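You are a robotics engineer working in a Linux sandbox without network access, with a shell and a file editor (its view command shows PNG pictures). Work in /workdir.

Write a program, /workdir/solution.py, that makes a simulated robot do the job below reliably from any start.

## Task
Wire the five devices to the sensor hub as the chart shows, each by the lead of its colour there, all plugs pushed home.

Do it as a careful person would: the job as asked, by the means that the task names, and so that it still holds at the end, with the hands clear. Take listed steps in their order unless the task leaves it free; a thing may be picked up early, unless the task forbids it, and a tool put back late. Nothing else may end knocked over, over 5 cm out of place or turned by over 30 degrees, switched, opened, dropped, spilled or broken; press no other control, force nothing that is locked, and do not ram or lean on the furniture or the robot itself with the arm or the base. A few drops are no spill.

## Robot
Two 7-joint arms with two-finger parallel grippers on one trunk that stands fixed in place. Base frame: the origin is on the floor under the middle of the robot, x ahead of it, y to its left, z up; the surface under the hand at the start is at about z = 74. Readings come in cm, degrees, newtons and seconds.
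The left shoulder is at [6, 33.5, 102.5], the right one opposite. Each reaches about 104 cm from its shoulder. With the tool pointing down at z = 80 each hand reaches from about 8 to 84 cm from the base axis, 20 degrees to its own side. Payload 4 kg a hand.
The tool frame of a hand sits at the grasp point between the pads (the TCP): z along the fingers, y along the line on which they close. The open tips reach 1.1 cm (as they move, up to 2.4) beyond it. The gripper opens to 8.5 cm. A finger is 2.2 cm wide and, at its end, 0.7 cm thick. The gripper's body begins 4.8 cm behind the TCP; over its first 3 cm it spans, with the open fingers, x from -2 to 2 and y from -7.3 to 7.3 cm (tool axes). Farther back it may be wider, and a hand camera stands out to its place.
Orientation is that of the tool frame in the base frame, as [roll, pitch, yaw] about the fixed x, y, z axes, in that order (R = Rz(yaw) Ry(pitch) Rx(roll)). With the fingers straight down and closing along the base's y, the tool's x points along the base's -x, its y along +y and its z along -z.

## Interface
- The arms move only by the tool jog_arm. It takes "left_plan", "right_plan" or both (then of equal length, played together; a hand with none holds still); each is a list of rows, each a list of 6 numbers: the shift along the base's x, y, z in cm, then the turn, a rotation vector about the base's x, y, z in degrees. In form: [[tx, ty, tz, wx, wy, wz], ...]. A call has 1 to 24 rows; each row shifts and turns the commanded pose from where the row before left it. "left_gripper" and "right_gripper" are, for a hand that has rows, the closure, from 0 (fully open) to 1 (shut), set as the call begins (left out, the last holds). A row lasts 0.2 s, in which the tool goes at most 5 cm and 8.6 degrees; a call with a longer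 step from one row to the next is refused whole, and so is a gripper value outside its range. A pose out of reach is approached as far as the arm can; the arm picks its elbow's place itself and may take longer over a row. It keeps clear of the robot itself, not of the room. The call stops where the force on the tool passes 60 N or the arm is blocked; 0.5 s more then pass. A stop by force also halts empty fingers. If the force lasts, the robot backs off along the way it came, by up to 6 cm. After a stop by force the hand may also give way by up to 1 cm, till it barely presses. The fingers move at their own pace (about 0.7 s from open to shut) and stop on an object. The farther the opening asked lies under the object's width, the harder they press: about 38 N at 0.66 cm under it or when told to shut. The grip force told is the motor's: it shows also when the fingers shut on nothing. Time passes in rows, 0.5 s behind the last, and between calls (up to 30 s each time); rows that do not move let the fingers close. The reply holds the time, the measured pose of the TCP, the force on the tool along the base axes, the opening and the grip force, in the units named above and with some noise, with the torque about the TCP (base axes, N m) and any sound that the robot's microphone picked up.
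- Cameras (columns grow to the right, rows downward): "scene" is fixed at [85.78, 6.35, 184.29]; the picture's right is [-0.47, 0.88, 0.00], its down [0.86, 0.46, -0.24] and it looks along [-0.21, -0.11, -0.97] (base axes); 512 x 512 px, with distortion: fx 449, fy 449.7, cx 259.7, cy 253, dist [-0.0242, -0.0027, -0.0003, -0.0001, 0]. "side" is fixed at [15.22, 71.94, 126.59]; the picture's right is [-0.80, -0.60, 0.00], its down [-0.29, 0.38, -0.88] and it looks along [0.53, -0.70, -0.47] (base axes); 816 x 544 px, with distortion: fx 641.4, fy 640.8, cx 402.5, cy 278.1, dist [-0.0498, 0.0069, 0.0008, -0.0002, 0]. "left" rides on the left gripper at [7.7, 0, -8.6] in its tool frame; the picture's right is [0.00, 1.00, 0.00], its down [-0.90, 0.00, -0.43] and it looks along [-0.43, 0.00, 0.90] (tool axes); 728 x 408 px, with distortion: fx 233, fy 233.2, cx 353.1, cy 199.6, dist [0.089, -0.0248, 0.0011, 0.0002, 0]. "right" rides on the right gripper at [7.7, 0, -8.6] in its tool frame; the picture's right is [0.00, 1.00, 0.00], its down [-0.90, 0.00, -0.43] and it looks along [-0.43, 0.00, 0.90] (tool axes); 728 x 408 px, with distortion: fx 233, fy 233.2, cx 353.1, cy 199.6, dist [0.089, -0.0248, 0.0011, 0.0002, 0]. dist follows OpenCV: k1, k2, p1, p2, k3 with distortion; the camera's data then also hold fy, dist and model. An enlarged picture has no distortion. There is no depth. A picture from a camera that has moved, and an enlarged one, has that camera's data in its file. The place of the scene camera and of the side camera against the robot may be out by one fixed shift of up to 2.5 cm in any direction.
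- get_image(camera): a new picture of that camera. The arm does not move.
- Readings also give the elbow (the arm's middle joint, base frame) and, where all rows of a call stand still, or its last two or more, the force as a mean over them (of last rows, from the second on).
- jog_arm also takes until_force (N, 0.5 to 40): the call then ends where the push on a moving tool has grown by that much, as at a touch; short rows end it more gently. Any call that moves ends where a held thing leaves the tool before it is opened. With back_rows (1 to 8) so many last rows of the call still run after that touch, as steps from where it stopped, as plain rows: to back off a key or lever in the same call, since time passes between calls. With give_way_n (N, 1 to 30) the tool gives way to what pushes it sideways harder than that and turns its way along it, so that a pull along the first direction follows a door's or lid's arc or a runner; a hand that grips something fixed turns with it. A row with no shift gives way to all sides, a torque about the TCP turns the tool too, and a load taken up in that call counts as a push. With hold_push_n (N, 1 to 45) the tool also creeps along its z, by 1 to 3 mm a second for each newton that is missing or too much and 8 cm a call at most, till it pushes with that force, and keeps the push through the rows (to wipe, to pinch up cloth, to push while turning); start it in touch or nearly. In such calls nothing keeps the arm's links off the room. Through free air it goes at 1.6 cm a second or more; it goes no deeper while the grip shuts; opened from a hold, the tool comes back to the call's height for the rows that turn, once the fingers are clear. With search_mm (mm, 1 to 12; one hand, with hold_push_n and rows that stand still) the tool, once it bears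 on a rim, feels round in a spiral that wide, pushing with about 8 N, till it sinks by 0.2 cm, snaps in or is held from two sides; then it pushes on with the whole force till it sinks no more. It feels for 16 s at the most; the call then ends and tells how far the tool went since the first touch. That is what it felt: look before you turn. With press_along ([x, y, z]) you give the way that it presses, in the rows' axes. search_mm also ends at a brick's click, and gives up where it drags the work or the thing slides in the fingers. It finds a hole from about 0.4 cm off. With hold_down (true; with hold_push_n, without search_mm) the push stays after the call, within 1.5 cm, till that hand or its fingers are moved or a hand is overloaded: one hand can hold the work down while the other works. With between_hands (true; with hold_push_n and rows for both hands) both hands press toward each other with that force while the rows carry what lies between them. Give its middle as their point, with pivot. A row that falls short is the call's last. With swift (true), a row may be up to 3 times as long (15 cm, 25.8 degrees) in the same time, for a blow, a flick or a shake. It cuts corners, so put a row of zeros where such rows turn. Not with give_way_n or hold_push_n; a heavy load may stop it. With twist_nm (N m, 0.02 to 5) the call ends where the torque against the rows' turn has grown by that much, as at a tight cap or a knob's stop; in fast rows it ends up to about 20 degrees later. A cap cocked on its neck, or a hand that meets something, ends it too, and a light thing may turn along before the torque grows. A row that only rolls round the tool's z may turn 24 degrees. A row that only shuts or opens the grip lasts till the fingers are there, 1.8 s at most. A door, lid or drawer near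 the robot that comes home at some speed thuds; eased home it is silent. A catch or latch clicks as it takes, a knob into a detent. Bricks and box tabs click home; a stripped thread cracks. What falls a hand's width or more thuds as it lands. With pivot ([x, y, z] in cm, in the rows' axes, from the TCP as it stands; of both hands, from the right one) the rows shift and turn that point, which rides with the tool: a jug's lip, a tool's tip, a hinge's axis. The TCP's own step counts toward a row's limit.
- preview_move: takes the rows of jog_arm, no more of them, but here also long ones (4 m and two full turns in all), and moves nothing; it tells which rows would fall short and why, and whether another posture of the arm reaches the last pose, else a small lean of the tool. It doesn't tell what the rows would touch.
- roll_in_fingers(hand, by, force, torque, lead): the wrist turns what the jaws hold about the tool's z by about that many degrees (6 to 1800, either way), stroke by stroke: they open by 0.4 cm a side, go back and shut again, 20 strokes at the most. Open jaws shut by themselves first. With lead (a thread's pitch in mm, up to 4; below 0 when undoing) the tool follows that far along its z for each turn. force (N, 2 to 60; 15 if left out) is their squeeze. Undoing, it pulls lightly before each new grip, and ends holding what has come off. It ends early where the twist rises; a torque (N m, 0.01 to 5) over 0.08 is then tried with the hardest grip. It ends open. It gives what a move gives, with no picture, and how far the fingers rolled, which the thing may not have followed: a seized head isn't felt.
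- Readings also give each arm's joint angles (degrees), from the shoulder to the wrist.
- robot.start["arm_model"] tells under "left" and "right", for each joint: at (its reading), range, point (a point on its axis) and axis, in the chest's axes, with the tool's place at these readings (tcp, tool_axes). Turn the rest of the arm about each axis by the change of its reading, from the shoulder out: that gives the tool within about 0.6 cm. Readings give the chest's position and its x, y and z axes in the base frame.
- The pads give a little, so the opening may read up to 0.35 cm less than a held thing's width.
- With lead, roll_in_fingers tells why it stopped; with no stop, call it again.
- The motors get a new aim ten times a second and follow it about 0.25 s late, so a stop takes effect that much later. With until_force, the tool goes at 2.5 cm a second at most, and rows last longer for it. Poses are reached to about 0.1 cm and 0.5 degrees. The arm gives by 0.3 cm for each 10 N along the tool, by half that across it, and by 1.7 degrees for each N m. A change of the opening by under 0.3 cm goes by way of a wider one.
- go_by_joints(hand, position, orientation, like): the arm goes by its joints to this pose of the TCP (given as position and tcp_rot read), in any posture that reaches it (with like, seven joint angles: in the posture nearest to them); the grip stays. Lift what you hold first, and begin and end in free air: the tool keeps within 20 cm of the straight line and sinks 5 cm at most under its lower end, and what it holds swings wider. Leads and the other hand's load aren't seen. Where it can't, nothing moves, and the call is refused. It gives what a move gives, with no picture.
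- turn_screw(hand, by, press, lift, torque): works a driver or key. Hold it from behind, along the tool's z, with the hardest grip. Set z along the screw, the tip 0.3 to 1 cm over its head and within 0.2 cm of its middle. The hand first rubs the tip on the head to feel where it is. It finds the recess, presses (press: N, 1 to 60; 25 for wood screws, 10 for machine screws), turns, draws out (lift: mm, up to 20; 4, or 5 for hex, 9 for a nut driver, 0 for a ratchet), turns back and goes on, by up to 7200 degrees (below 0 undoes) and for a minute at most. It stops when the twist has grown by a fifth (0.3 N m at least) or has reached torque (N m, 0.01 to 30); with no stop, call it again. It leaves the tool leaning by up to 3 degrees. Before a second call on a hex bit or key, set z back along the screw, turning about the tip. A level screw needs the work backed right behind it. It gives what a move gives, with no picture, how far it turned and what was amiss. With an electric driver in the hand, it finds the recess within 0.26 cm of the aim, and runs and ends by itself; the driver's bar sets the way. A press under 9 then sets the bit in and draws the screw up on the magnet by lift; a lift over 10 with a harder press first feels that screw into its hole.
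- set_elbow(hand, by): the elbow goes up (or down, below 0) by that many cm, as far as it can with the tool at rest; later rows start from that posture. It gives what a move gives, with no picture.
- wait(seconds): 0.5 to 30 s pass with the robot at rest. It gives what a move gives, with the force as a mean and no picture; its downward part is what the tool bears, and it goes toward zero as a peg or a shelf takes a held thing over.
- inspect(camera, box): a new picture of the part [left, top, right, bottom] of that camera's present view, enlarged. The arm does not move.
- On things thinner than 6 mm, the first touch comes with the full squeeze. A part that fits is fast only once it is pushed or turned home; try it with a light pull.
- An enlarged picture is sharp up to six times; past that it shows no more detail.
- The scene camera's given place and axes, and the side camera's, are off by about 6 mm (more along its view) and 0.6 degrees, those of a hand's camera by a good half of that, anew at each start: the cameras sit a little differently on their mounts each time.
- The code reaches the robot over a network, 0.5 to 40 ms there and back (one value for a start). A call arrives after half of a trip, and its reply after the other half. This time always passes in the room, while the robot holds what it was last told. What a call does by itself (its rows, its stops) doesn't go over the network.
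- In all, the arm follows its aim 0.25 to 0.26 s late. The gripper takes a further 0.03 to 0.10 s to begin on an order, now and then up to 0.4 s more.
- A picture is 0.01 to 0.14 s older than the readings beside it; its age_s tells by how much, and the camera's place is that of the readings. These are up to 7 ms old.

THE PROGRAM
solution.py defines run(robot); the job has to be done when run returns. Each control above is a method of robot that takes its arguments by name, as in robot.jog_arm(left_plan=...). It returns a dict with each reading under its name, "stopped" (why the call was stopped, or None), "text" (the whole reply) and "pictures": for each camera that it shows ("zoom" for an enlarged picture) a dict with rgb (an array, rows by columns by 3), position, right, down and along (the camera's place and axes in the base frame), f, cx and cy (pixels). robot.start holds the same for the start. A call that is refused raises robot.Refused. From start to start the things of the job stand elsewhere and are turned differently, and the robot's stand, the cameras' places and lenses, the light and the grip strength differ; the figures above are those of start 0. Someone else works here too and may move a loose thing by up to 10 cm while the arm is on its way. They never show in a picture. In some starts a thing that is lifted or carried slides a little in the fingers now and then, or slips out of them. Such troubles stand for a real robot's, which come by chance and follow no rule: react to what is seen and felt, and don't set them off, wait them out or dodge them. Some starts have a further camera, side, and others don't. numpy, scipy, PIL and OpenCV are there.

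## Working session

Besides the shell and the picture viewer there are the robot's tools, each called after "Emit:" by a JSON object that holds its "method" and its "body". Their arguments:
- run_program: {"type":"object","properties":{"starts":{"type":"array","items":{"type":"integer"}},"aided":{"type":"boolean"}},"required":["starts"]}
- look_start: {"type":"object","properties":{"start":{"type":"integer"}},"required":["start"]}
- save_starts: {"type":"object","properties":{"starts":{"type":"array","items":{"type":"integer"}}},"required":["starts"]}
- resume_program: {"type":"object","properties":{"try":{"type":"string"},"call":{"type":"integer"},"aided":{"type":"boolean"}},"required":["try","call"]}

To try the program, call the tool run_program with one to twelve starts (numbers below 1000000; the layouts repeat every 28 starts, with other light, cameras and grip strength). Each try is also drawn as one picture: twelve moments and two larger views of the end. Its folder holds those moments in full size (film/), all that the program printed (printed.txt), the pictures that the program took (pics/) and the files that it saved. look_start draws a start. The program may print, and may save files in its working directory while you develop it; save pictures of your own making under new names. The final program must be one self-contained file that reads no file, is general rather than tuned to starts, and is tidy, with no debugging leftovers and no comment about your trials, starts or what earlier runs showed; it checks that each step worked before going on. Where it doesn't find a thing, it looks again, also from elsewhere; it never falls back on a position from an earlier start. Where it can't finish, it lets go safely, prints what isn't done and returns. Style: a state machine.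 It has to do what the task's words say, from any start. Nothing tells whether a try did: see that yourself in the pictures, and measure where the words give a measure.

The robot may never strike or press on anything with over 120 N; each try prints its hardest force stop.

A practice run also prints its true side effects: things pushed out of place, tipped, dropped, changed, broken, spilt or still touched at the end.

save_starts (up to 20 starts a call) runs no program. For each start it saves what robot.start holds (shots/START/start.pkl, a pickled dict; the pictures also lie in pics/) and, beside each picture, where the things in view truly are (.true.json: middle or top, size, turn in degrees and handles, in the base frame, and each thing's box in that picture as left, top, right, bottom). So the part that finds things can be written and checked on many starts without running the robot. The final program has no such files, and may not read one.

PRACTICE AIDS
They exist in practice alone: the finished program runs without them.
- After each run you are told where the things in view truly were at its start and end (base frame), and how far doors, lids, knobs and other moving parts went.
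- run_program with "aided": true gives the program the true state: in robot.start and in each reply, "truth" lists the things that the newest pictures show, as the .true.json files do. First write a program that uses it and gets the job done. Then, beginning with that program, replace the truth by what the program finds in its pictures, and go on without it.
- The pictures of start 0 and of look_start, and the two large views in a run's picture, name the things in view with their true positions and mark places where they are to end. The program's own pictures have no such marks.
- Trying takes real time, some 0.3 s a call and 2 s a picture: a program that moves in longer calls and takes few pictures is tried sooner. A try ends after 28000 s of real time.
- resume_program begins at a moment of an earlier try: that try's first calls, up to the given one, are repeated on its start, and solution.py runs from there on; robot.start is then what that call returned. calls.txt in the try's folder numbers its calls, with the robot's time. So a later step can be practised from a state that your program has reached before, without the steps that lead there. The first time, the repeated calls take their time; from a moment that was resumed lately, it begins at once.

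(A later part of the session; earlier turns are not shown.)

Emit:
{"method": "run_program", "body": {"starts": [148,149,150,151,152,153,154,155,156,157,158,159]}}

```text
start 148: the program ran to its end; ended at 600 s after 381 calls; force stops 0; side effects: none; picture: runs/035_start148/film.png
truly, at the start (base frame, cm): grey lead middle [58.7, -31.6, 74.3]; grey plug middle [41.3, -31.6, 74.7], turned -167.0 degrees; grey plug middle [76.1, -31.5, 74.7], turned -164.0 degrees; black lead middle [69.6, -41.6, 74.3]; black plug middle [52.2, -42.1, 74.7], turned -165.0 degrees; black plug middle [87.0, -41.1, 74.7], turned -165.0 degrees; yellow lead middle [66.6, 28.2, 74.3]; yellow plug middle [49.6, 24.7, 74.7], turned -90.0 degrees; yellow plug middle [83.6, 31.8, 74.7], turned -138.0 degrees; green lead middle [62.1, -37.5, 74.3]; green plug middle [44.8, -39.3, 74.7], turned -161.0 degrees; green plug middle [79.4, -35.8, 74.7], turned -161.0 degrees; orange lead middle [59.3, 34.9, 74.3]; orange plug middle [42.5, 30.5, 74.7], turned -153.0 degrees; orange plug middle [76.2, 39.3, 74.7], turned -144.0 degrees; wiring chart middle [80.7, 0.1, 87.3], turned -81.0 degrees
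truly, at the end (base frame, cm): grey lead middle [54.7, 7.7, 85.5]; grey plug middle [57.9, 17.4, 82.0], turned 69.0 degrees; grey plug middle [47.9, -2.4, 79.8], turned -5.0 degrees; black lead middle [55.7, 6.1, 83.6]; black plug middle [57.9, 7.5, 82.0], turned 56.0 degrees; black plug middle [47.9, 5.9, 79.8], turned -2.0 degrees; yellow lead middle [53.9, -9.1, 85.6]; yellow plug middle [47.9, -10.9, 79.8], turned -85.0 degrees; yellow plug middle [57.9, -2.5, 80.6], turned -48.0 degrees; green lead middle [55.2, -2.7, 84.9]; green plug middle [47.9, 1.7, 79.8], turned 80.0 degrees; green plug middle [57.9, -12.5, 81.2], turned 16.0 degrees; orange lead middle [55.7, -15.1, 84.4]; orange plug middle [57.9, -22.5, 81.0], turned -70.0 degrees; orange plug middle [47.9, -6.7, 79.8], turned -10.0 degrees; wiring chart middle [80.7, 0.1, 87.3], turned -81.0 degrees

start 149: the program ran to its end; ended at 610 s after 391 calls; force stops 0; side effects: none; picture: runs/035_start149/film.png
truly, at the start (base frame, cm): grey lead middle [65.4, -22.7, 74.3]; grey plug middle [48.2, -25.0, 74.7], turned -160.0 degrees; grey plug middle [82.7, -20.5, 74.7], turned -157.0 degrees; black lead middle [77.7, -34.2, 74.3]; black plug middle [60.3, -34.8, 74.7], turned -164.0 degrees; black plug middle [95.1, -33.6, 74.7], turned -164.0 degrees; yellow lead middle [70.9, 40.3, 74.3]; yellow plug middle [53.5, 40.0, 74.7], turned -167.0 degrees; yellow plug middle [88.3, 40.6, 74.7], turned -157.0 degrees; green lead middle [78.3, -29.0, 74.3]; green plug middle [60.9, -30.0, 74.7], turned -163.0 degrees; green plug middle [95.6, -28.0, 74.7], turned -163.0 degrees; orange lead middle [73.6, 44.8, 74.3]; orange plug middle [56.2, 43.7, 74.7], turned -164.0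 degrees; orange plug middle [90.9, 45.9, 74.7], turned -155.0 degrees
truly, at the end (base frame, cm): grey lead middle [64.6, 17.7, 85.3]; grey plug middle [67.9, 27.4, 82.0], turned 70.0 degrees; grey plug middle [57.9, 7.5, 79.8], turned -2.0 degrees; black lead middle [65.8, 16.0, 83.5]; black plug middle [67.9, 17.5, 82.0], turned 55.0 degrees; black plug middle [57.9, 15.9, 79.8], turned -2.0 degrees; yellow lead middle [63.7, 0.5, 85.3]; yellow plug middle [57.9, -0.9, 79.8], turned -80.0 degrees; yellow plug middle [67.9, 7.5, 80.6], turned -51.0 degrees; green lead middle [65.1, 7.3, 84.4]; green plug middle [57.9, 11.7, 79.8], turned 80.0 degrees; green plug middle [67.9, -2.5, 81.2], turned 7.0 degrees; orange lead middle [65.7, -5.1, 84.4]; orange plug middle [67.9, -12.5, 81.0], turned -70.0 degrees; orange plug middle [57.9, 3.3, 79.8], turned -13.0 degrees; wiring chart middle [95.8, 12.4, 87.3], turned -106.0 degrees
catch: a move was stopped: stopped in row 6 (right hand): the held thing left the tool; the commanded pose is now the measured one

start 150: the program ran to its end; ended at 601 s after 376 calls; force stops 0; side effects: none; picture: runs/035_start150/film.png
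truly, at the start (base frame, cm): grey lead middle [60.2, -31.4, 74.3]; grey plug middle [42.8, -30.7, 74.7], turned -170.0 degrees; grey plug middle [77.5, -32.2, 74.7], turned -167.0 degrees; black lead middle [72.2, -43.0, 74.3]; black plug middle [55.7, -48.3, 74.7], turned -150.0 degrees; black plug middle [89.0, -38.7, 74.7], turned -163.0 degrees; yellow lead middle [65.9, 29.3, 74.3]; yellow plug middle [48.7, 26.4, 74.7], turned -158.0 degrees; yellow plug middle [83.1, 32.2, 74.7], turned -149.0 degrees; green lead middle [62.0, -43.5, 74.5]; green plug middle [44.8, -41.4, 74.7], turned -156.0 degrees; green plug middle [79.3, -46.1, 74.8], turned -16.0 degrees; orange lead middle [65.7, 35.6, 74.3]; orange plug middle [48.4, 33.8, 74.7], turned -162.0 degrees; orange plug middle [83.0, 37.4, 74.7], turned -152.0 degrees
truly, at the end (base frame, cm): grey lead middle [54.6, 7.6, 85.5]; grey plug middle [57.9, 17.4, 82.0], turned 70.0 degrees; grey plug middle [47.9, -2.5, 79.8], turned -5.0 degrees; black lead middle [55.8, 6.0, 83.6]; black plug middle [57.9, 7.5, 82.0], turned 55.0 degrees; black plug middle [47.8, 5.9, 79.8], turned -9.0 degrees; yellow lead middle [54.0, -9.6, 85.3]; yellow plug middle [47.9, -10.9, 79.8], turned -84.0 degrees; yellow plug middle [57.9, -2.5, 80.6], turned -35.0 degrees; green lead middle [55.3, -2.7, 84.9]; green plug middle [47.9, 1.7, 79.8], turned 80.0 degrees; green plug middle [57.9, -12.5, 81.2], turned 15.0 degrees; orange lead middle [55.7, -15.1, 84.5]; orange plug middle [57.9, -22.5, 81.0], turned -70.0 degrees; orange plug middle [47.9, -6.7, 79.8], turned -6.0 degrees; wiring chart middle [82.8, 1.7, 87.3], turned -100.0 degrees

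start 151: the program ran to its end; ended at 606 s after 385 calls; force stops 0; side effects: none; picture: runs/035_start151/film.png
truly, at the start (base frame, cm): grey lead middle [69.0, -27.7, 74.3]; grey plug middle [51.7, -25.5, 74.7], turned -175.0 degrees; grey plug middle [86.2, -30.0, 74.7], turned -172.0 degrees; black lead middle [60.3, -38.6, 74.3]; black plug middle [42.9, -38.9, 74.7], turned -165.0 degrees; black plug middle [77.7, -38.2, 74.7], turned -165.0 degrees; yellow lead middle [74.2, 28.1, 74.3]; yellow plug middle [57.0, 30.4, 74.7], turned -158.0 degrees; yellow plug middle [91.1, 24.3, 74.7], turned -170.0 degrees; green lead middle [69.9, -33.9, 74.3]; green plug middle [52.5, -33.1, 74.7], turned -169.0 degrees; green plug middle [87.2, -34.8, 74.7], turned -169.0 degrees; orange lead middle [77.1, 37.8, 74.3]; orange plug middle [59.7, 38.2, 74.7], turned -169.0 degrees; orange plug middle [94.5, 37.3, 74.7], turned -160.0 degrees
truly, at the end (base frame, cm): grey lead middle [59.7, 12.7, 85.4]; grey plug middle [62.9, 22.4, 82.0], turned 69.0 degrees; grey plug middle [52.9, 2.5, 79.8], turned 0.0 degrees; black lead middle [60.8, 11.1, 83.5]; black plug middle [62.9, 12.5, 82.0], turned 54.0 degrees; black plug middle [52.9, 10.9, 79.8], turned -3.0 degrees; yellow lead middle [58.8, -4.3, 85.5]; yellow plug middle [52.8, -5.9, 79.8], turned -80.0 degrees; yellow plug middle [62.8, 2.5, 80.6], turned -39.0 degrees; green lead middle [60.1, 2.4, 84.8]; green plug middle [52.9, 6.7, 79.8], turned 79.0 degrees; green plug middle [62.9, -7.5, 81.2], turned 19.0 degrees; orange lead middle [60.6, -10.1, 84.4]; orange plug middle [62.9, -17.5, 81.0], turned -70.0 degrees; orange plug middle [52.8, -1.7, 79.8], turned -15.0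 degrees; wiring chart middle [91.1, -2.8, 87.3], turned -87.0 degrees

start 152: the program ran to its end; ended at 579 s after 371 calls; force stops 0; side effects: none; picture: runs/035_start152/film.png
truly, at the start (base frame, cm): grey lead middle [55.0, -31.8, 74.5]; grey plug middle [38.1, -28.2, 74.7], turned -168.0 degrees; grey plug middle [70.6, -38.8, 74.8], turned -39.0 degrees; black lead middle [74.9, -43.2, 74.3]; black plug middle [57.5, -42.9, 74.7], turned -167.0 degrees; black plug middle [92.3, -43.4, 74.7], turned -167.0 degrees; yellow lead middle [55.7, 27.6, 74.3]; yellow plug middle [38.6, 24.3, 74.7], turned -157.0 degrees; yellow plug middle [72.8, 30.9, 74.7], turned -147.0 degrees; green lead middle [71.2, -30.7, 74.3]; green plug middle [54.7, -36.3, 74.7], turned -141.0 degrees; green plug middle [88.1, -26.8, 74.7], turned -162.0 degrees; orange lead middle [59.9, 35.3, 74.3]; orange plug middle [42.5, 35.5, 74.7], turned -169.0 degrees; orange plug middle [77.3, 35.0, 74.7], turned -159.0 degrees; wiring chart middle [77.0, 2.7, 87.3], turned -92.0 degrees
truly, at the end (base frame, cm): grey lead middle [54.7, 7.8, 85.5]; grey plug middle [57.9, 17.5, 82.0], turned 129.0 degrees; grey plug middle [47.9, -2.5, 79.8], turned -50.0 degrees; black lead middle [56.2, 5.6, 83.8]; black plug middle [57.9, 7.5, 82.0], turned 55.0 degrees; black plug middle [47.9, 5.9, 79.8], turned -22.0 degrees; yellow lead middle [53.8, -9.4, 85.5]; yellow plug middle [47.9, -10.9, 79.8], turned -85.0 degrees; yellow plug middle [57.9, -2.5, 80.6], turned -37.0 degrees; green lead middle [55.1, -2.6, 85.0]; green plug middle [47.9, 1.7, 79.8], turned 80.0 degrees; green plug middle [57.9, -12.5, 81.2], turned 20.0 degrees; orange lead middle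 [55.5, -15.1, 84.5]; orange plug middle [57.9, -22.5, 81.0], turned -69.0 degrees; orange plug middle [47.8, -6.7, 79.8], turned -13.0 degrees; wiring chart middle [77.0, 2.7, 87.3], turned -92.0 degrees

start 153: the program ran to its end; ended at 619 s after 385 calls; force stops 0; side effects: none; picture: runs/035_start153/film.png
truly, at the start (base frame, cm): grey lead middle [66.1, -22.7, 74.3]; grey plug middle [48.8, -20.4, 74.7], turned -175.0 degrees; grey plug middle [83.3, -24.9, 74.7], turned -172.0 degrees; black lead middle [69.1, -34.9, 74.3]; black plug middle [51.8, -36.8, 74.7], turned -160.0 degrees; black plug middle [86.4, -33.0, 74.7], turned -160.0 degrees; yellow lead middle [62.7, 36.6, 74.3]; yellow plug middle [45.3, 36.7, 74.7], turned -168.0 degrees; yellow plug middle [80.1, 36.5, 74.7], turned -159.0 degrees; green lead middle [66.5, -29.0, 74.3]; green plug middle [49.1, -29.0, 74.7], turned -165.0 degrees; green plug middle [83.9, -29.0, 74.7], turned -165.0 degrees; orange lead middle [66.0, 41.8, 74.3]; orange plug middle [48.7, 40.4, 74.7], turned -163.0 degrees; orange plug middle [83.4, 43.1, 74.7], turned -154.0 degrees; wiring chart middle [82.6, 4.5, 87.3], turned -76.0 degrees
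truly, at the end (base frame, cm): grey lead middle [59.5, 17.7, 85.5]; grey plug middle [62.9, 27.4, 82.0], turned 69.0 degrees; grey plug middle [52.9, 7.5, 79.8], turned -2.0 degrees; black lead middle [60.7, 16.0, 83.7]; black plug middle [62.9, 17.5, 82.0], turned 55.0 degrees; black plug middle [52.8, 15.8, 79.9], turned -4.0 degrees; yellow lead middle [58.7, 0.3, 85.4]; yellow plug middle [52.8, -0.9, 79.8], turned -81.0 degrees; yellow plug middle [62.8, 7.5, 80.6], turned -34.0 degrees; green lead middle [60.0, 7.3, 85.0]; green plug middle [52.9, 11.7, 79.8], turned 80.0 degrees; green plug middle [62.9, -2.6, 81.2], turned 19.0 degrees; orange lead middle [60.6, -5.0, 84.6]; orange plug middle [62.9, -12.5, 81.0], turned -70.0 degrees; orange plug middle [52.8, 3.3, 79.8], turned -12.0 degrees; wiring chart middle [82.6, 4.5, 87.3], turned -76.0 degrees

start 154: the program ran to its end; ended at 624 s after 393 calls; force stops 0; side effects: none; picture: runs/035_start154/film.png
truly, at the start (base frame, cm): grey lead middle [66.9, -27.9, 74.3]; grey plug middle [49.5, -26.9, 74.7], turned -171.0 degrees; grey plug middle [84.2, -29.0, 74.7], turned -168.0 degrees; black lead middle [63.3, -38.4, 74.3]; black plug middle [45.9, -38.2, 74.7], turned -167.0 degrees; black plug middle [80.7, -38.5, 74.7], turned -167.0 degrees; yellow lead middle [58.4, 31.1, 74.3]; yellow plug middle [41.0, 30.1, 74.7], turned -164.0 degrees; yellow plug middle [75.7, 32.0, 74.7], turned -155.0 degrees; green lead middle [69.1, -32.2, 74.3]; green plug middle [51.7, -31.3, 74.7], turned -170.0 degrees; green plug middle [86.5, -33.2, 74.7], turned -170.0 degrees; orange lead middle [56.5, 40.0, 74.3]; orange plug middle [39.2, 37.9, 74.7], turned -161.0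 degrees; orange plug middle [73.8, 42.1, 74.7], turned -151.0 degrees
truly, at the end (base frame, cm): grey lead middle [54.8, 12.6, 85.6]; grey plug middle [57.9, 22.4, 82.0], turned 69.0 degrees; grey plug middle [47.9, 2.5, 79.8], turned -19.0 degrees; black lead middle [55.9, 11.1, 83.7]; black plug middle [57.9, 12.5, 82.0], turned 56.0 degrees; black plug middle [47.9, 10.9, 79.8], turned -7.0 degrees; yellow lead middle [53.8, -4.3, 85.6]; yellow plug middle [47.9, -5.9, 79.8], turned -81.0 degrees; yellow plug middle [57.8, 2.5, 80.6], turned -43.0 degrees; green lead middle [55.3, 2.4, 85.1]; green plug middle [47.9, 6.7, 79.8], turned 80.0 degrees; green plug middle [57.9, -7.5, 81.2], turned 17.0 degrees; orange lead middle [55.2, -10.3, 84.3]; orange plug middle [57.9, -17.5, 81.0], turned -70.0 degrees; orange plug middle [47.8, -1.7, 79.8], turned -30.0 degrees
pick: a move was stopped: stopped in row 8 (right hand): the held thing left the tool; the commanded pose is now the measured one

start 155: the program ran to its end; ended at 644 s after 404 calls; force stops 0; side effects: none; picture: runs/035_start155/film.png
truly, at the start (base frame, cm): grey lead middle [71.1, -13.4, 74.7]; grey plug middle [55.9, -6.8, 75.5], turned 97.0 degrees; grey plug middle [88.3, -13.8, 74.7], turned -166.0 degrees; black lead middle [62.6, -30.4, 74.3]; black plug middle [45.3, -32.2, 74.7], turned -161.0 degrees; black plug middle [79.9, -28.6, 74.7], turned -161.0 degrees; yellow lead middle [61.2, 42.4, 74.3]; yellow plug middle [44.4, 37.9, 74.7], turned -153.0 degrees; yellow plug middle [78.0, 46.9, 74.7], turned -143.0 degrees; green lead middle [64.9, -17.1, 74.3]; green plug middle [48.3, -22.4, 74.7], turned -157.0 degrees; green plug middle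 [81.5, -12.0, 74.7], turned -158.0 degrees; orange lead middle [78.9, 49.4, 74.3]; orange plug middle [61.9, 53.0, 74.7], turned -179.0 degrees; orange plug middle [96.0, 45.9, 74.7], turned -170.0 degrees; wiring chart middle [88.9, 16.9, 87.3], turned -99.0 degrees
truly, at the end (base frame, cm): grey lead middle [59.8, 22.8, 85.6]; grey plug middle [62.9, 32.5, 82.0], turned 130.0 degrees; grey plug middle [52.9, 12.5, 79.8], turned -68.0 degrees; black lead middle [60.7, 21.0, 83.6]; black plug middle [62.9, 22.5, 82.0], turned 56.0 degrees; black plug middle [52.8, 20.9, 79.8], turned -5.0 degrees; yellow lead middle [58.7, 5.6, 85.6]; yellow plug middle [52.8, 4.1, 79.8], turned -81.0 degrees; yellow plug middle [62.9, 12.5, 80.6], turned -40.0 degrees; green lead middle [60.0, 12.4, 85.4]; green plug middle [52.8, 16.7, 79.8], turned 79.0 degrees; green plug middle [62.8, 2.5, 81.2], turned 19.0 degrees; orange lead middle [60.5, 0.0, 84.7]; orange plug middle [62.9, -7.5, 81.0], turned -70.0 degrees; orange plug middle [52.8, 8.3, 79.8], turned 2.0 degrees; wiring chart middle [88.9, 16.9, 87.3], turned -99.0 degrees
pick: a move was stopped: stopped in row 7 (right hand): the held thing left the tool; the commanded pose is now the measured one

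start 156: the program ran to its end; ended at 625 s after 395 calls; force stops 0; side effects: none; picture: runs/035_start156/film.png
truly, at the start (base frame, cm): grey lead middle [60.1, -21.3, 74.3]; grey plug middle [43.0, -24.5, 74.7], turned -157.0 degrees; grey plug middle [77.2, -18.2, 74.7], turned -154.0 degrees; black lead middle [60.0, -37.7, 74.3]; black plug middle [43.2, -42.3, 74.7], turned -151.0 degrees; black plug middle [76.8, -33.2, 74.7], turned -151.0 degrees; yellow lead middle [63.5, 41.4, 74.3]; yellow plug middle [46.1, 40.9, 74.7], turned -166.0 degrees; yellow plug middle [80.9, 41.9, 74.7], turned -157.0 degrees; green lead middle [62.7, -27.1, 74.3]; green plug middle [45.7, -30.9, 74.7], turned -154.0 degrees; green plug middle [79.7, -23.4, 74.7], turned -154.0 degrees; orange lead middle [73.1, 44.6, 74.3]; orange plug middle [55.8, 46.4, 74.7], turned -174.0 degrees; orange plug middle [90.4, 42.8, 74.7], turned -164.0 degrees; wiring chart middle [81.0, 12.1, 87.3], turned -76.0 degrees
truly, at the end (base frame, cm): grey lead middle [54.7, 17.7, 85.4]; grey plug middle [57.9, 27.4, 82.0], turned 69.0 degrees; grey plug middle [47.9, 7.5, 79.8], turned -8.0 degrees; black lead middle [56.0, 15.9, 83.8]; black plug middle [57.9, 17.5, 82.0], turned 55.0 degrees; black plug middle [47.9, 15.9, 79.8], turned -22.0 degrees; yellow lead middle [53.7, 0.7, 85.7]; yellow plug middle [47.8, -0.9, 79.8], turned -81.0 degrees; yellow plug middle [57.9, 7.5, 80.6], turned -36.0 degrees; green lead middle [55.0, 7.4, 84.8]; green plug middle [47.9, 11.7, 79.8], turned 90.0 degrees; green plug middle [57.9, -2.5, 81.2], turned 19.0 degrees; orange lead middle [55.5, -5.1, 84.7]; orange plug middle [57.9, -12.5, 81.0], turned -71.0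 degrees; orange plug middle [47.8, 3.3, 79.8], turned -11.0 degrees; wiring chart middle [81.0, 12.1, 87.3], turned -76.0 degrees

start 157: the program ran to its end; ended at 654 s after 421 calls; force stops 0; side effects: none; picture: runs/035_start157/film.png
truly, at the start (base frame, cm): grey lead middle [56.2, -26.0, 74.3]; grey plug middle [39.0, -28.7, 74.7], turned -153.0 degrees; grey plug middle [73.0, -21.6, 74.7], turned -125.0 degrees; black lead middle [64.7, -40.6, 74.3]; black plug middle [47.5, -43.1, 74.7], turned -158.0 degrees; black plug middle [81.9, -38.1, 74.7], turned -158.0 degrees; yellow lead middle [64.1, 32.8, 74.3]; yellow plug middle [46.7, 33.2, 74.7], turned -169.0 degrees; yellow plug middle [81.5, 32.4, 74.7], turned -160.0 degrees; green lead middle [62.8, -34.1, 74.3]; green plug middle [45.5, -36.4, 74.7], turned -159.0 degrees; green plug middle [80.0, -31.9, 74.7], turned -159.0 degrees; orange lead middle [61.5, 38.4, 74.3]; orange plug middle [44.1, 39.0, 74.7], turned -170.0 degrees; orange plug middle [78.9, 37.8, 74.7], turned -160.0 degrees; wiring chart middle [86.2, 6.0, 87.3], turned -101.0 degrees
truly, at the end (base frame, cm): grey lead middle [54.6, 12.7, 85.6]; grey plug middle [57.9, 22.4, 82.0], turned 70.0 degrees; grey plug middle [47.9, 2.5, 79.8], turned -1.0 degrees; black lead middle [55.9, 11.0, 83.7]; black plug middle [57.9, 12.5, 82.0], turned 55.0 degrees; black plug middle [47.9, 10.9, 79.8], turned -6.0 degrees; yellow lead middle [54.3, -4.8, 85.0]; yellow plug middle [47.8, -6.0, 79.8], turned -79.0 degrees; yellow plug middle [57.9, 2.5, 80.6], turned -43.0 degrees; green lead middle [54.5, 2.1, 85.7]; green plug middle [47.8, 6.7, 79.8], turned 81.0 degrees; green plug middle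 [57.9, -7.5, 81.2], turned 24.0 degrees; orange lead middle [55.7, -10.1, 84.3]; orange plug middle [57.9, -17.5, 81.0], turned -69.0 degrees; orange plug middle [47.8, -1.7, 79.8], turned -13.0 degrees
catch: a move was stopped: stopped in row 6 (left hand): the held thing left the tool; the commanded pose is now the measured one
pick: a move was stopped: stopped in row 8 (right hand): the held thing left the tool; the commanded pose is now the measured one

start 158: the program ran to its end; ended at 565 s after 363 calls; force stops 0; side effects: none; picture: runs/035_start158/film.png
truly, at the start (base frame, cm): grey lead middle [77.2, -25.9, 74.3]; grey plug middle [60.2, -29.9, 74.7], turned -154.0 degrees; grey plug middle [94.1, -21.9, 74.7], turned -151.0 degrees; black lead middle [84.2, -32.5, 74.3]; black plug middle [67.7, -38.0, 74.7], turned -148.0 degrees; black plug middle [100.7, -27.1, 74.7], turned -148.0 degrees; yellow lead middle [74.3, 36.5, 74.3]; yellow plug middle [56.9, 35.7, 74.7], turned -165.0 degrees; yellow plug middle [91.7, 37.2, 74.7], turned -156.0 degrees; green lead middle [68.5, -31.7, 74.3]; green plug middle [52.2, -37.9, 74.7], turned -146.0 degrees; green plug middle [84.8, -25.6, 74.7], turned -146.0 degrees; orange lead middle [77.7, 43.2, 74.3]; orange plug middle [60.4, 41.4, 74.7], turned -162.0 degrees; orange plug middle [95.0, 45.0, 74.7], turned -152.0 degrees
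truly, at the end (base frame, cm): grey lead middle [64.7, 12.6, 85.6]; grey plug middle [67.9, 22.4, 82.0], turned 69.0 degrees; grey plug middle [57.9, 2.5, 79.8], turned -7.0 degrees; black lead middle [66.1, 11.0, 83.6]; black plug middle [67.9, 12.5, 82.0], turned 55.0 degrees; black plug middle [58.0, 10.9, 79.8], turned -7.0 degrees; yellow lead middle [63.8, -4.5, 85.4]; yellow plug middle [57.9, -5.9, 79.8], turned -81.0 degrees; yellow plug middle [67.9, 2.5, 80.6], turned -39.0 degrees; green lead middle [65.3, 2.4, 85.0]; green plug middle [57.9, 6.7, 79.8], turned 80.0 degrees; green plug middle [67.9, -7.5, 81.2], turned 17.0 degrees; orange lead middle [65.7, -10.1, 84.3]; orange plug middle [67.9, -17.5, 81.0], turned -70.0 degrees; orange plug middle [57.9, -1.7, 79.8], turned -18.0 degrees; wiring chart middle [95.2, 7.2, 87.3], turned -103.0 degrees

start 159: the program ran to its end; ended at 626 s after 397 calls; force stops 0; side effects: none; picture: runs/035_start159/film.png
truly, at the start (base frame, cm): grey lead middle [81.8, -19.4, 74.3]; grey plug middle [64.5, -21.5, 74.7], turned -161.0 degrees; grey plug middle [99.1, -17.2, 74.7], turned -158.0 degrees; black lead middle [86.2, -31.0, 74.4]; black plug middle [69.1, -30.0, 74.8], turned -13.0 degrees; black plug middle [103.5, -29.6, 74.7], turned -165.0 degrees; yellow lead middle [76.0, 36.6, 74.3]; yellow plug middle [58.6, 35.9, 74.7], turned -176.0 degrees; yellow plug middle [93.4, 37.1, 74.7], turned -169.0 degrees; green lead middle [68.9, -33.5, 74.3]; green plug middle [52.3, -38.4, 74.7], turned 159.0 degrees; green plug middle [85.7, -28.7, 74.7], turned -119.0 degrees; orange lead middle [65.7, 41.5, 74.3]; orange plug middle [48.9, 37.1, 74.7], turned -154.0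 degrees; orange plug middle [82.7, 45.4, 74.7], turned -153.0 degrees
truly, at the end (base frame, cm): grey lead middle [64.6, 17.7, 85.6]; grey plug middle [67.9, 27.4, 82.0], turned 69.0 degrees; grey plug middle [57.9, 7.5, 79.8], turned -6.0 degrees; black lead middle [65.8, 16.0, 83.6]; black plug middle [67.9, 17.5, 82.0], turned 56.0 degrees; black plug middle [57.9, 15.9, 79.8], turned -3.0 degrees; yellow lead middle [64.1, 0.7, 85.7]; yellow plug middle [57.9, -0.9, 79.8], turned -80.0 degrees; yellow plug middle [67.9, 7.5, 80.6], turned -39.0 degrees; green lead middle [65.3, 7.4, 85.1]; green plug middle [57.9, 11.7, 79.8], turned 80.0 degrees; green plug middle [67.9, -2.5, 81.2], turned 15.0 degrees; orange lead middle [65.6, -5.1, 84.5]; orange plug middle [67.9, -12.5, 81.0], turned -71.0 degrees; orange plug middle [57.9, 3.3, 79.8], turned -4.0 degrees; wiring chart middle [82.9, 9.0, 87.3], turned -86.0 degrees
pick: a move was stopped: stopped in row 8 (left hand): the held thing left the tool; the commanded pose is now the measured one
```

Emit:
{"method": "run_program", "body": {"starts": [160,161,162,163]}}

```text
start 160: the program ran to its end; ended at 577 s after 374 calls; force stops 0; side effects: none; picture: runs/036_start160/film.png
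truly, at the start (base frame, cm): grey lead middle [62.1, -27.0, 74.3]; grey plug middle [44.7, -27.6, 74.7], turned -166.0 degrees; grey plug middle [79.5, -26.4, 74.7], turned -163.0 degrees; black lead middle [61.1, -38.8, 74.3]; black plug middle [43.7, -38.2, 74.7], turned -168.0 degrees; black plug middle [78.5, -39.3, 74.7], turned -168.0 degrees; yellow lead middle [66.0, 32.2, 74.3]; yellow plug middle [48.7, 34.8, 74.7], turned -176.0 degrees; yellow plug middle [83.2, 29.7, 74.7], turned -167.0 degrees; green lead middle [69.0, -33.4, 74.3]; green plug middle [51.6, -33.7, 74.7], turned -166.0 degrees; green plug middle [86.4, -33.2, 74.7], turned -166.0 degrees; orange lead middle [78.9, 39.5, 74.3]; orange plug middle [61.6, 41.6, 74.7], turned -175.0 degrees; orange plug middle [96.1, 37.4, 74.7], turned -165.0 degrees
truly, at the end (base frame, cm): grey lead middle [60.1, 12.5, 85.9]; grey plug middle [62.9, 22.4, 82.0], turned 69.0 degrees; grey plug middle [53.0, 2.5, 79.8], turned -15.0 degrees; black lead middle [60.8, 11.0, 83.7]; black plug middle [62.9, 12.5, 82.0], turned 55.0 degrees; black plug middle [52.9, 10.9, 79.8], turned -8.0 degrees; yellow lead middle [58.9, -4.3, 85.7]; yellow plug middle [52.8, -5.9, 79.8], turned -80.0 degrees; yellow plug middle [62.8, 2.5, 80.7], turned -37.0 degrees; green lead middle [60.4, 2.4, 85.6]; green plug middle [52.9, 6.7, 79.8], turned 80.0 degrees; green plug middle [62.9, -7.5, 81.2], turned 3.0 degrees; orange lead middle [60.6, -10.1, 84.6]; orange plug middle [62.9, -17.5, 81.0], turned -70.0 degrees; orange plug middle [52.8, -1.7, 79.8], turned -12.0 degrees; wiring chart middle [84.1, 2.5, 87.3], turned -100.0 degrees

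start 161: the program ran to its end; ended at 707 s after 445 calls; force stops 0; side effects: none; picture: runs/036_start161/film.png
truly, at the start (base frame, cm): grey lead middle [62.9, -31.5, 74.3]; grey plug middle [45.5, -30.8, 74.7], turned -170.0 degrees; grey plug middle [80.3, -32.3, 74.7], turned -167.0 degrees; black lead middle [70.0, -43.7, 74.3]; black plug middle [52.6, -43.5, 74.7], turned -167.0 degrees; black plug middle [87.4, -43.9, 74.7], turned -167.0 degrees; yellow lead middle [63.6, 28.5, 74.3]; yellow plug middle [46.4, 26.1, 74.7], turned -160.0 degrees; yellow plug middle [80.9, 30.9, 74.7], turned -150.0 degrees; green lead middle [67.2, -37.7, 74.3]; green plug middle [50.0, -35.7, 74.7], turned -173.0 degrees; green plug middle [84.5, -39.7, 74.7], turned -173.0 degrees; orange lead middle [56.2, 34.8, 74.3]; orange plug middle [38.9, 37.2, 74.7], turned -175.0 degrees; orange plug middle [73.4, 32.4, 74.7], turned -166.0 degrees; wiring chart middle [86.3, -2.7, 87.3], turned -105.0 degrees
truly, at the end (base frame, cm): grey lead middle [54.9, 7.5, 85.6]; grey plug middle [57.9, 17.4, 82.0], turned 69.0 degrees; grey plug middle [48.0, -2.5, 79.8], turned -21.0 degrees; black lead middle [55.9, 6.1, 83.6]; black plug middle [57.9, 7.5, 82.0], turned 54.0 degrees; black plug middle [47.9, 5.9, 79.8], turned -1.0 degrees; yellow lead middle [54.4, -9.4, 85.4]; yellow plug middle [47.9, -10.9, 79.8], turned -86.0 degrees; yellow plug middle [57.9, -2.5, 80.6], turned -25.0 degrees; green lead middle [56.0, -3.0, 84.5]; green plug middle [47.9, 1.7, 79.8], turned 80.0 degrees; green plug middle [57.9, -12.5, 81.2], turned 4.0 degrees; orange lead middle [55.7, -15.1, 84.3]; orange plug middle [57.9, -22.5, 81.0], turned -70.0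 degrees; orange plug middle [47.9, -6.7, 79.8], turned -17.0 degrees
pick: a move was stopped: stopped in row 8 (left hand): the held thing left the tool; the commanded pose is now the measured one
pick: a move was stopped: stopped in row 8 (left hand): the held thing left the tool; the commanded pose is now the measured one
choose: a plug has left the fingers

start 162: the program ran to its end; ended at 560 s after 364 calls; force stops 0; side effects: none; picture: runs/036_start162/film.png
truly, at the start (base frame, cm): grey lead middle [67.4, -33.2, 74.5]; grey plug middle [50.1, -34.4, 74.7], turned -71.0 degrees; grey plug middle [84.7, -32.4, 74.7], turned 128.0 degrees; black lead middle [84.8, -42.9, 74.3]; black plug middle [67.5, -44.6, 74.7], turned -161.0 degrees; black plug middle [102.1, -41.2, 74.7], turned -161.0 degrees; yellow lead middle [78.3, 27.6, 74.3]; yellow plug middle [60.9, 29.3, 74.7], turned -173.0 degrees; yellow plug middle [95.6, 25.9, 74.7], turned -164.0 degrees; green lead middle [65.7, -34.3, 74.3]; green plug middle [49.4, -28.2, 74.7], turned -167.0 degrees; green plug middle [82.2, -39.3, 74.7], turned -126.0 degrees; orange lead middle [78.0, 31.7, 74.3]; orange plug middle [60.7, 33.5, 74.7], turned -174.0 degrees; orange plug middle [95.3, 29.9, 74.7], turned -164.0 degrees; wiring chart middle [86.7, -3.3, 87.3], turned -80.0 degrees
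truly, at the end (base frame, cm): grey lead middle [64.6, 7.7, 85.5]; grey plug middle [67.9, 17.4, 82.0], turned 69.0 degrees; grey plug middle [57.9, -2.5, 79.8], turned -3.0 degrees; black lead middle [65.8, 6.0, 83.7]; black plug middle [67.9, 7.5, 82.0], turned 55.0 degrees; black plug middle [57.9, 5.9, 79.8], turned -6.0 degrees; yellow lead middle [63.8, -9.4, 85.5]; yellow plug middle [57.9, -10.9, 79.8], turned -80.0 degrees; yellow plug middle [67.9, -2.5, 80.6], turned -42.0 degrees; green lead middle [65.2, -2.6, 84.9]; green plug middle [57.9, 1.7, 79.8], turned 80.0 degrees; green plug middle [67.9, -12.5, 81.2], turned 20.0 degrees; orange lead middle [65.7, -15.1, 84.4]; orange plug middle [67.9, -22.5, 81.0], turned -70.0 degrees; orange plug middle [57.9, -6.7, 79.8], turned -14.0 degrees; wiring chart middle [86.7, -3.3, 87.3], turned -80.0 degrees

start 163: the program ran to its end; ended at 621 s after 393 calls; force stops 0; side effects: none; picture: runs/036_start163/film.png
truly, at the start (base frame, cm): grey lead middle [71.3, -20.7, 74.3]; grey plug middle [54.2, -24.0, 74.7], turned -157.0 degrees; grey plug middle [88.4, -17.4, 74.7], turned -154.0 degrees; black lead middle [86.8, -24.9, 74.3]; black plug middle [69.4, -26.5, 74.7], turned -161.0 degrees; black plug middle [104.1, -23.4, 74.7], turned -161.0 degrees; yellow lead middle [75.5, 38.6, 74.3]; yellow plug middle [58.4, 35.5, 74.7], turned -158.0 degrees; yellow plug middle [92.6, 41.7, 74.7], turned -148.0 degrees; green lead middle [73.3, -31.3, 74.3]; green plug middle [55.9, -32.7, 74.7], turned -162.0 degrees; green plug middle [90.6, -29.9, 74.7], turned -162.0 degrees; orange lead middle [65.6, 44.5, 74.3]; orange plug middle [48.6, 41.1, 74.7], turned -156.0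 degrees; orange plug middle [82.7, 47.9, 74.7], turned -147.0 degrees
truly, at the end (base frame, cm): grey lead middle [64.7, 17.7, 85.5]; grey plug middle [67.9, 27.4, 82.0], turned 69.0 degrees; grey plug middle [57.9, 7.5, 79.8], turned -4.0 degrees; black lead middle [65.8, 16.1, 83.6]; black plug middle [67.9, 17.5, 82.0], turned 55.0 degrees; black plug middle [57.9, 15.9, 79.8], turned -6.0 degrees; yellow lead middle [64.1, 0.1, 84.3]; yellow plug middle [57.9, -0.9, 79.8], turned -80.0 degrees; yellow plug middle [67.9, 7.5, 80.6], turned -65.0 degrees; green lead middle [65.1, 7.4, 84.9]; green plug middle [57.9, 11.7, 79.8], turned 80.0 degrees; green plug middle [67.9, -2.5, 81.2], turned 20.0 degrees; orange lead middle [65.6, -5.0, 84.2]; orange plug middle [67.9, -12.5, 81.0], turned -70.0 degrees; orange plug middle [57.8, 3.3, 79.8], turned -10.0 degrees; wiring chart middle [88.5, 13.2, 87.3], turned -75.0 degrees
pick: a move was stopped: stopped in row 7 (left hand): the held thing left the tool; the commanded pose is now the measured one
```

```bash
cd /workdir; md5sum solution.py final_a.py; grep -c "left the tool" runs/03[456]_*/printed.txt | grep -v ":0"; cat runs/03[456]_*/printed.txt | grep -v "left the tool" | sort | uniq -c; ls runs/036_start163/pics | tail -4
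```

```text
a4ee7296a5d943393736e177ce4875b5  solution.py
a4ee7296a5d943393736e177ce4875b5  final_a.py
runs/034_start136/printed.txt:1
runs/034_start141/printed.txt:1
runs/034_start146/printed.txt:1
runs/035_start149/printed.txt:1
runs/035_start154/printed.txt:1
runs/035_start155/printed.txt:1
runs/035_start157/printed.txt:2
runs/035_start159/printed.txt:1
runs/036_start161/printed.txt:2
runs/036_start163/printed.txt:1
      1 choose: a plug has left the fingers
437_zoom.json
437_zoom.png
438_zoom.json
438_zoom.png
```

View /workdir/runs/036_start161/film.png

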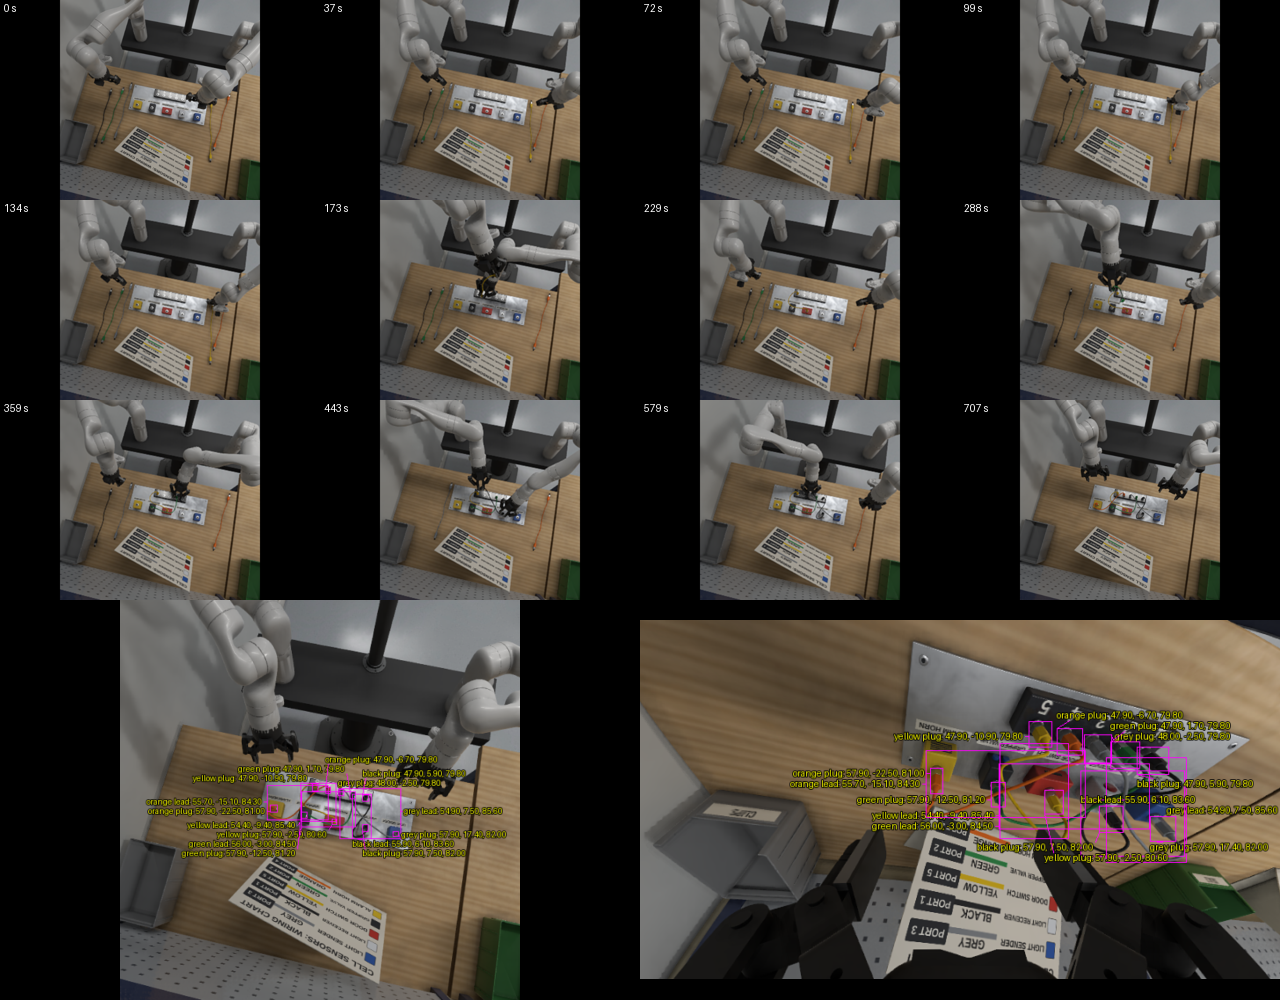

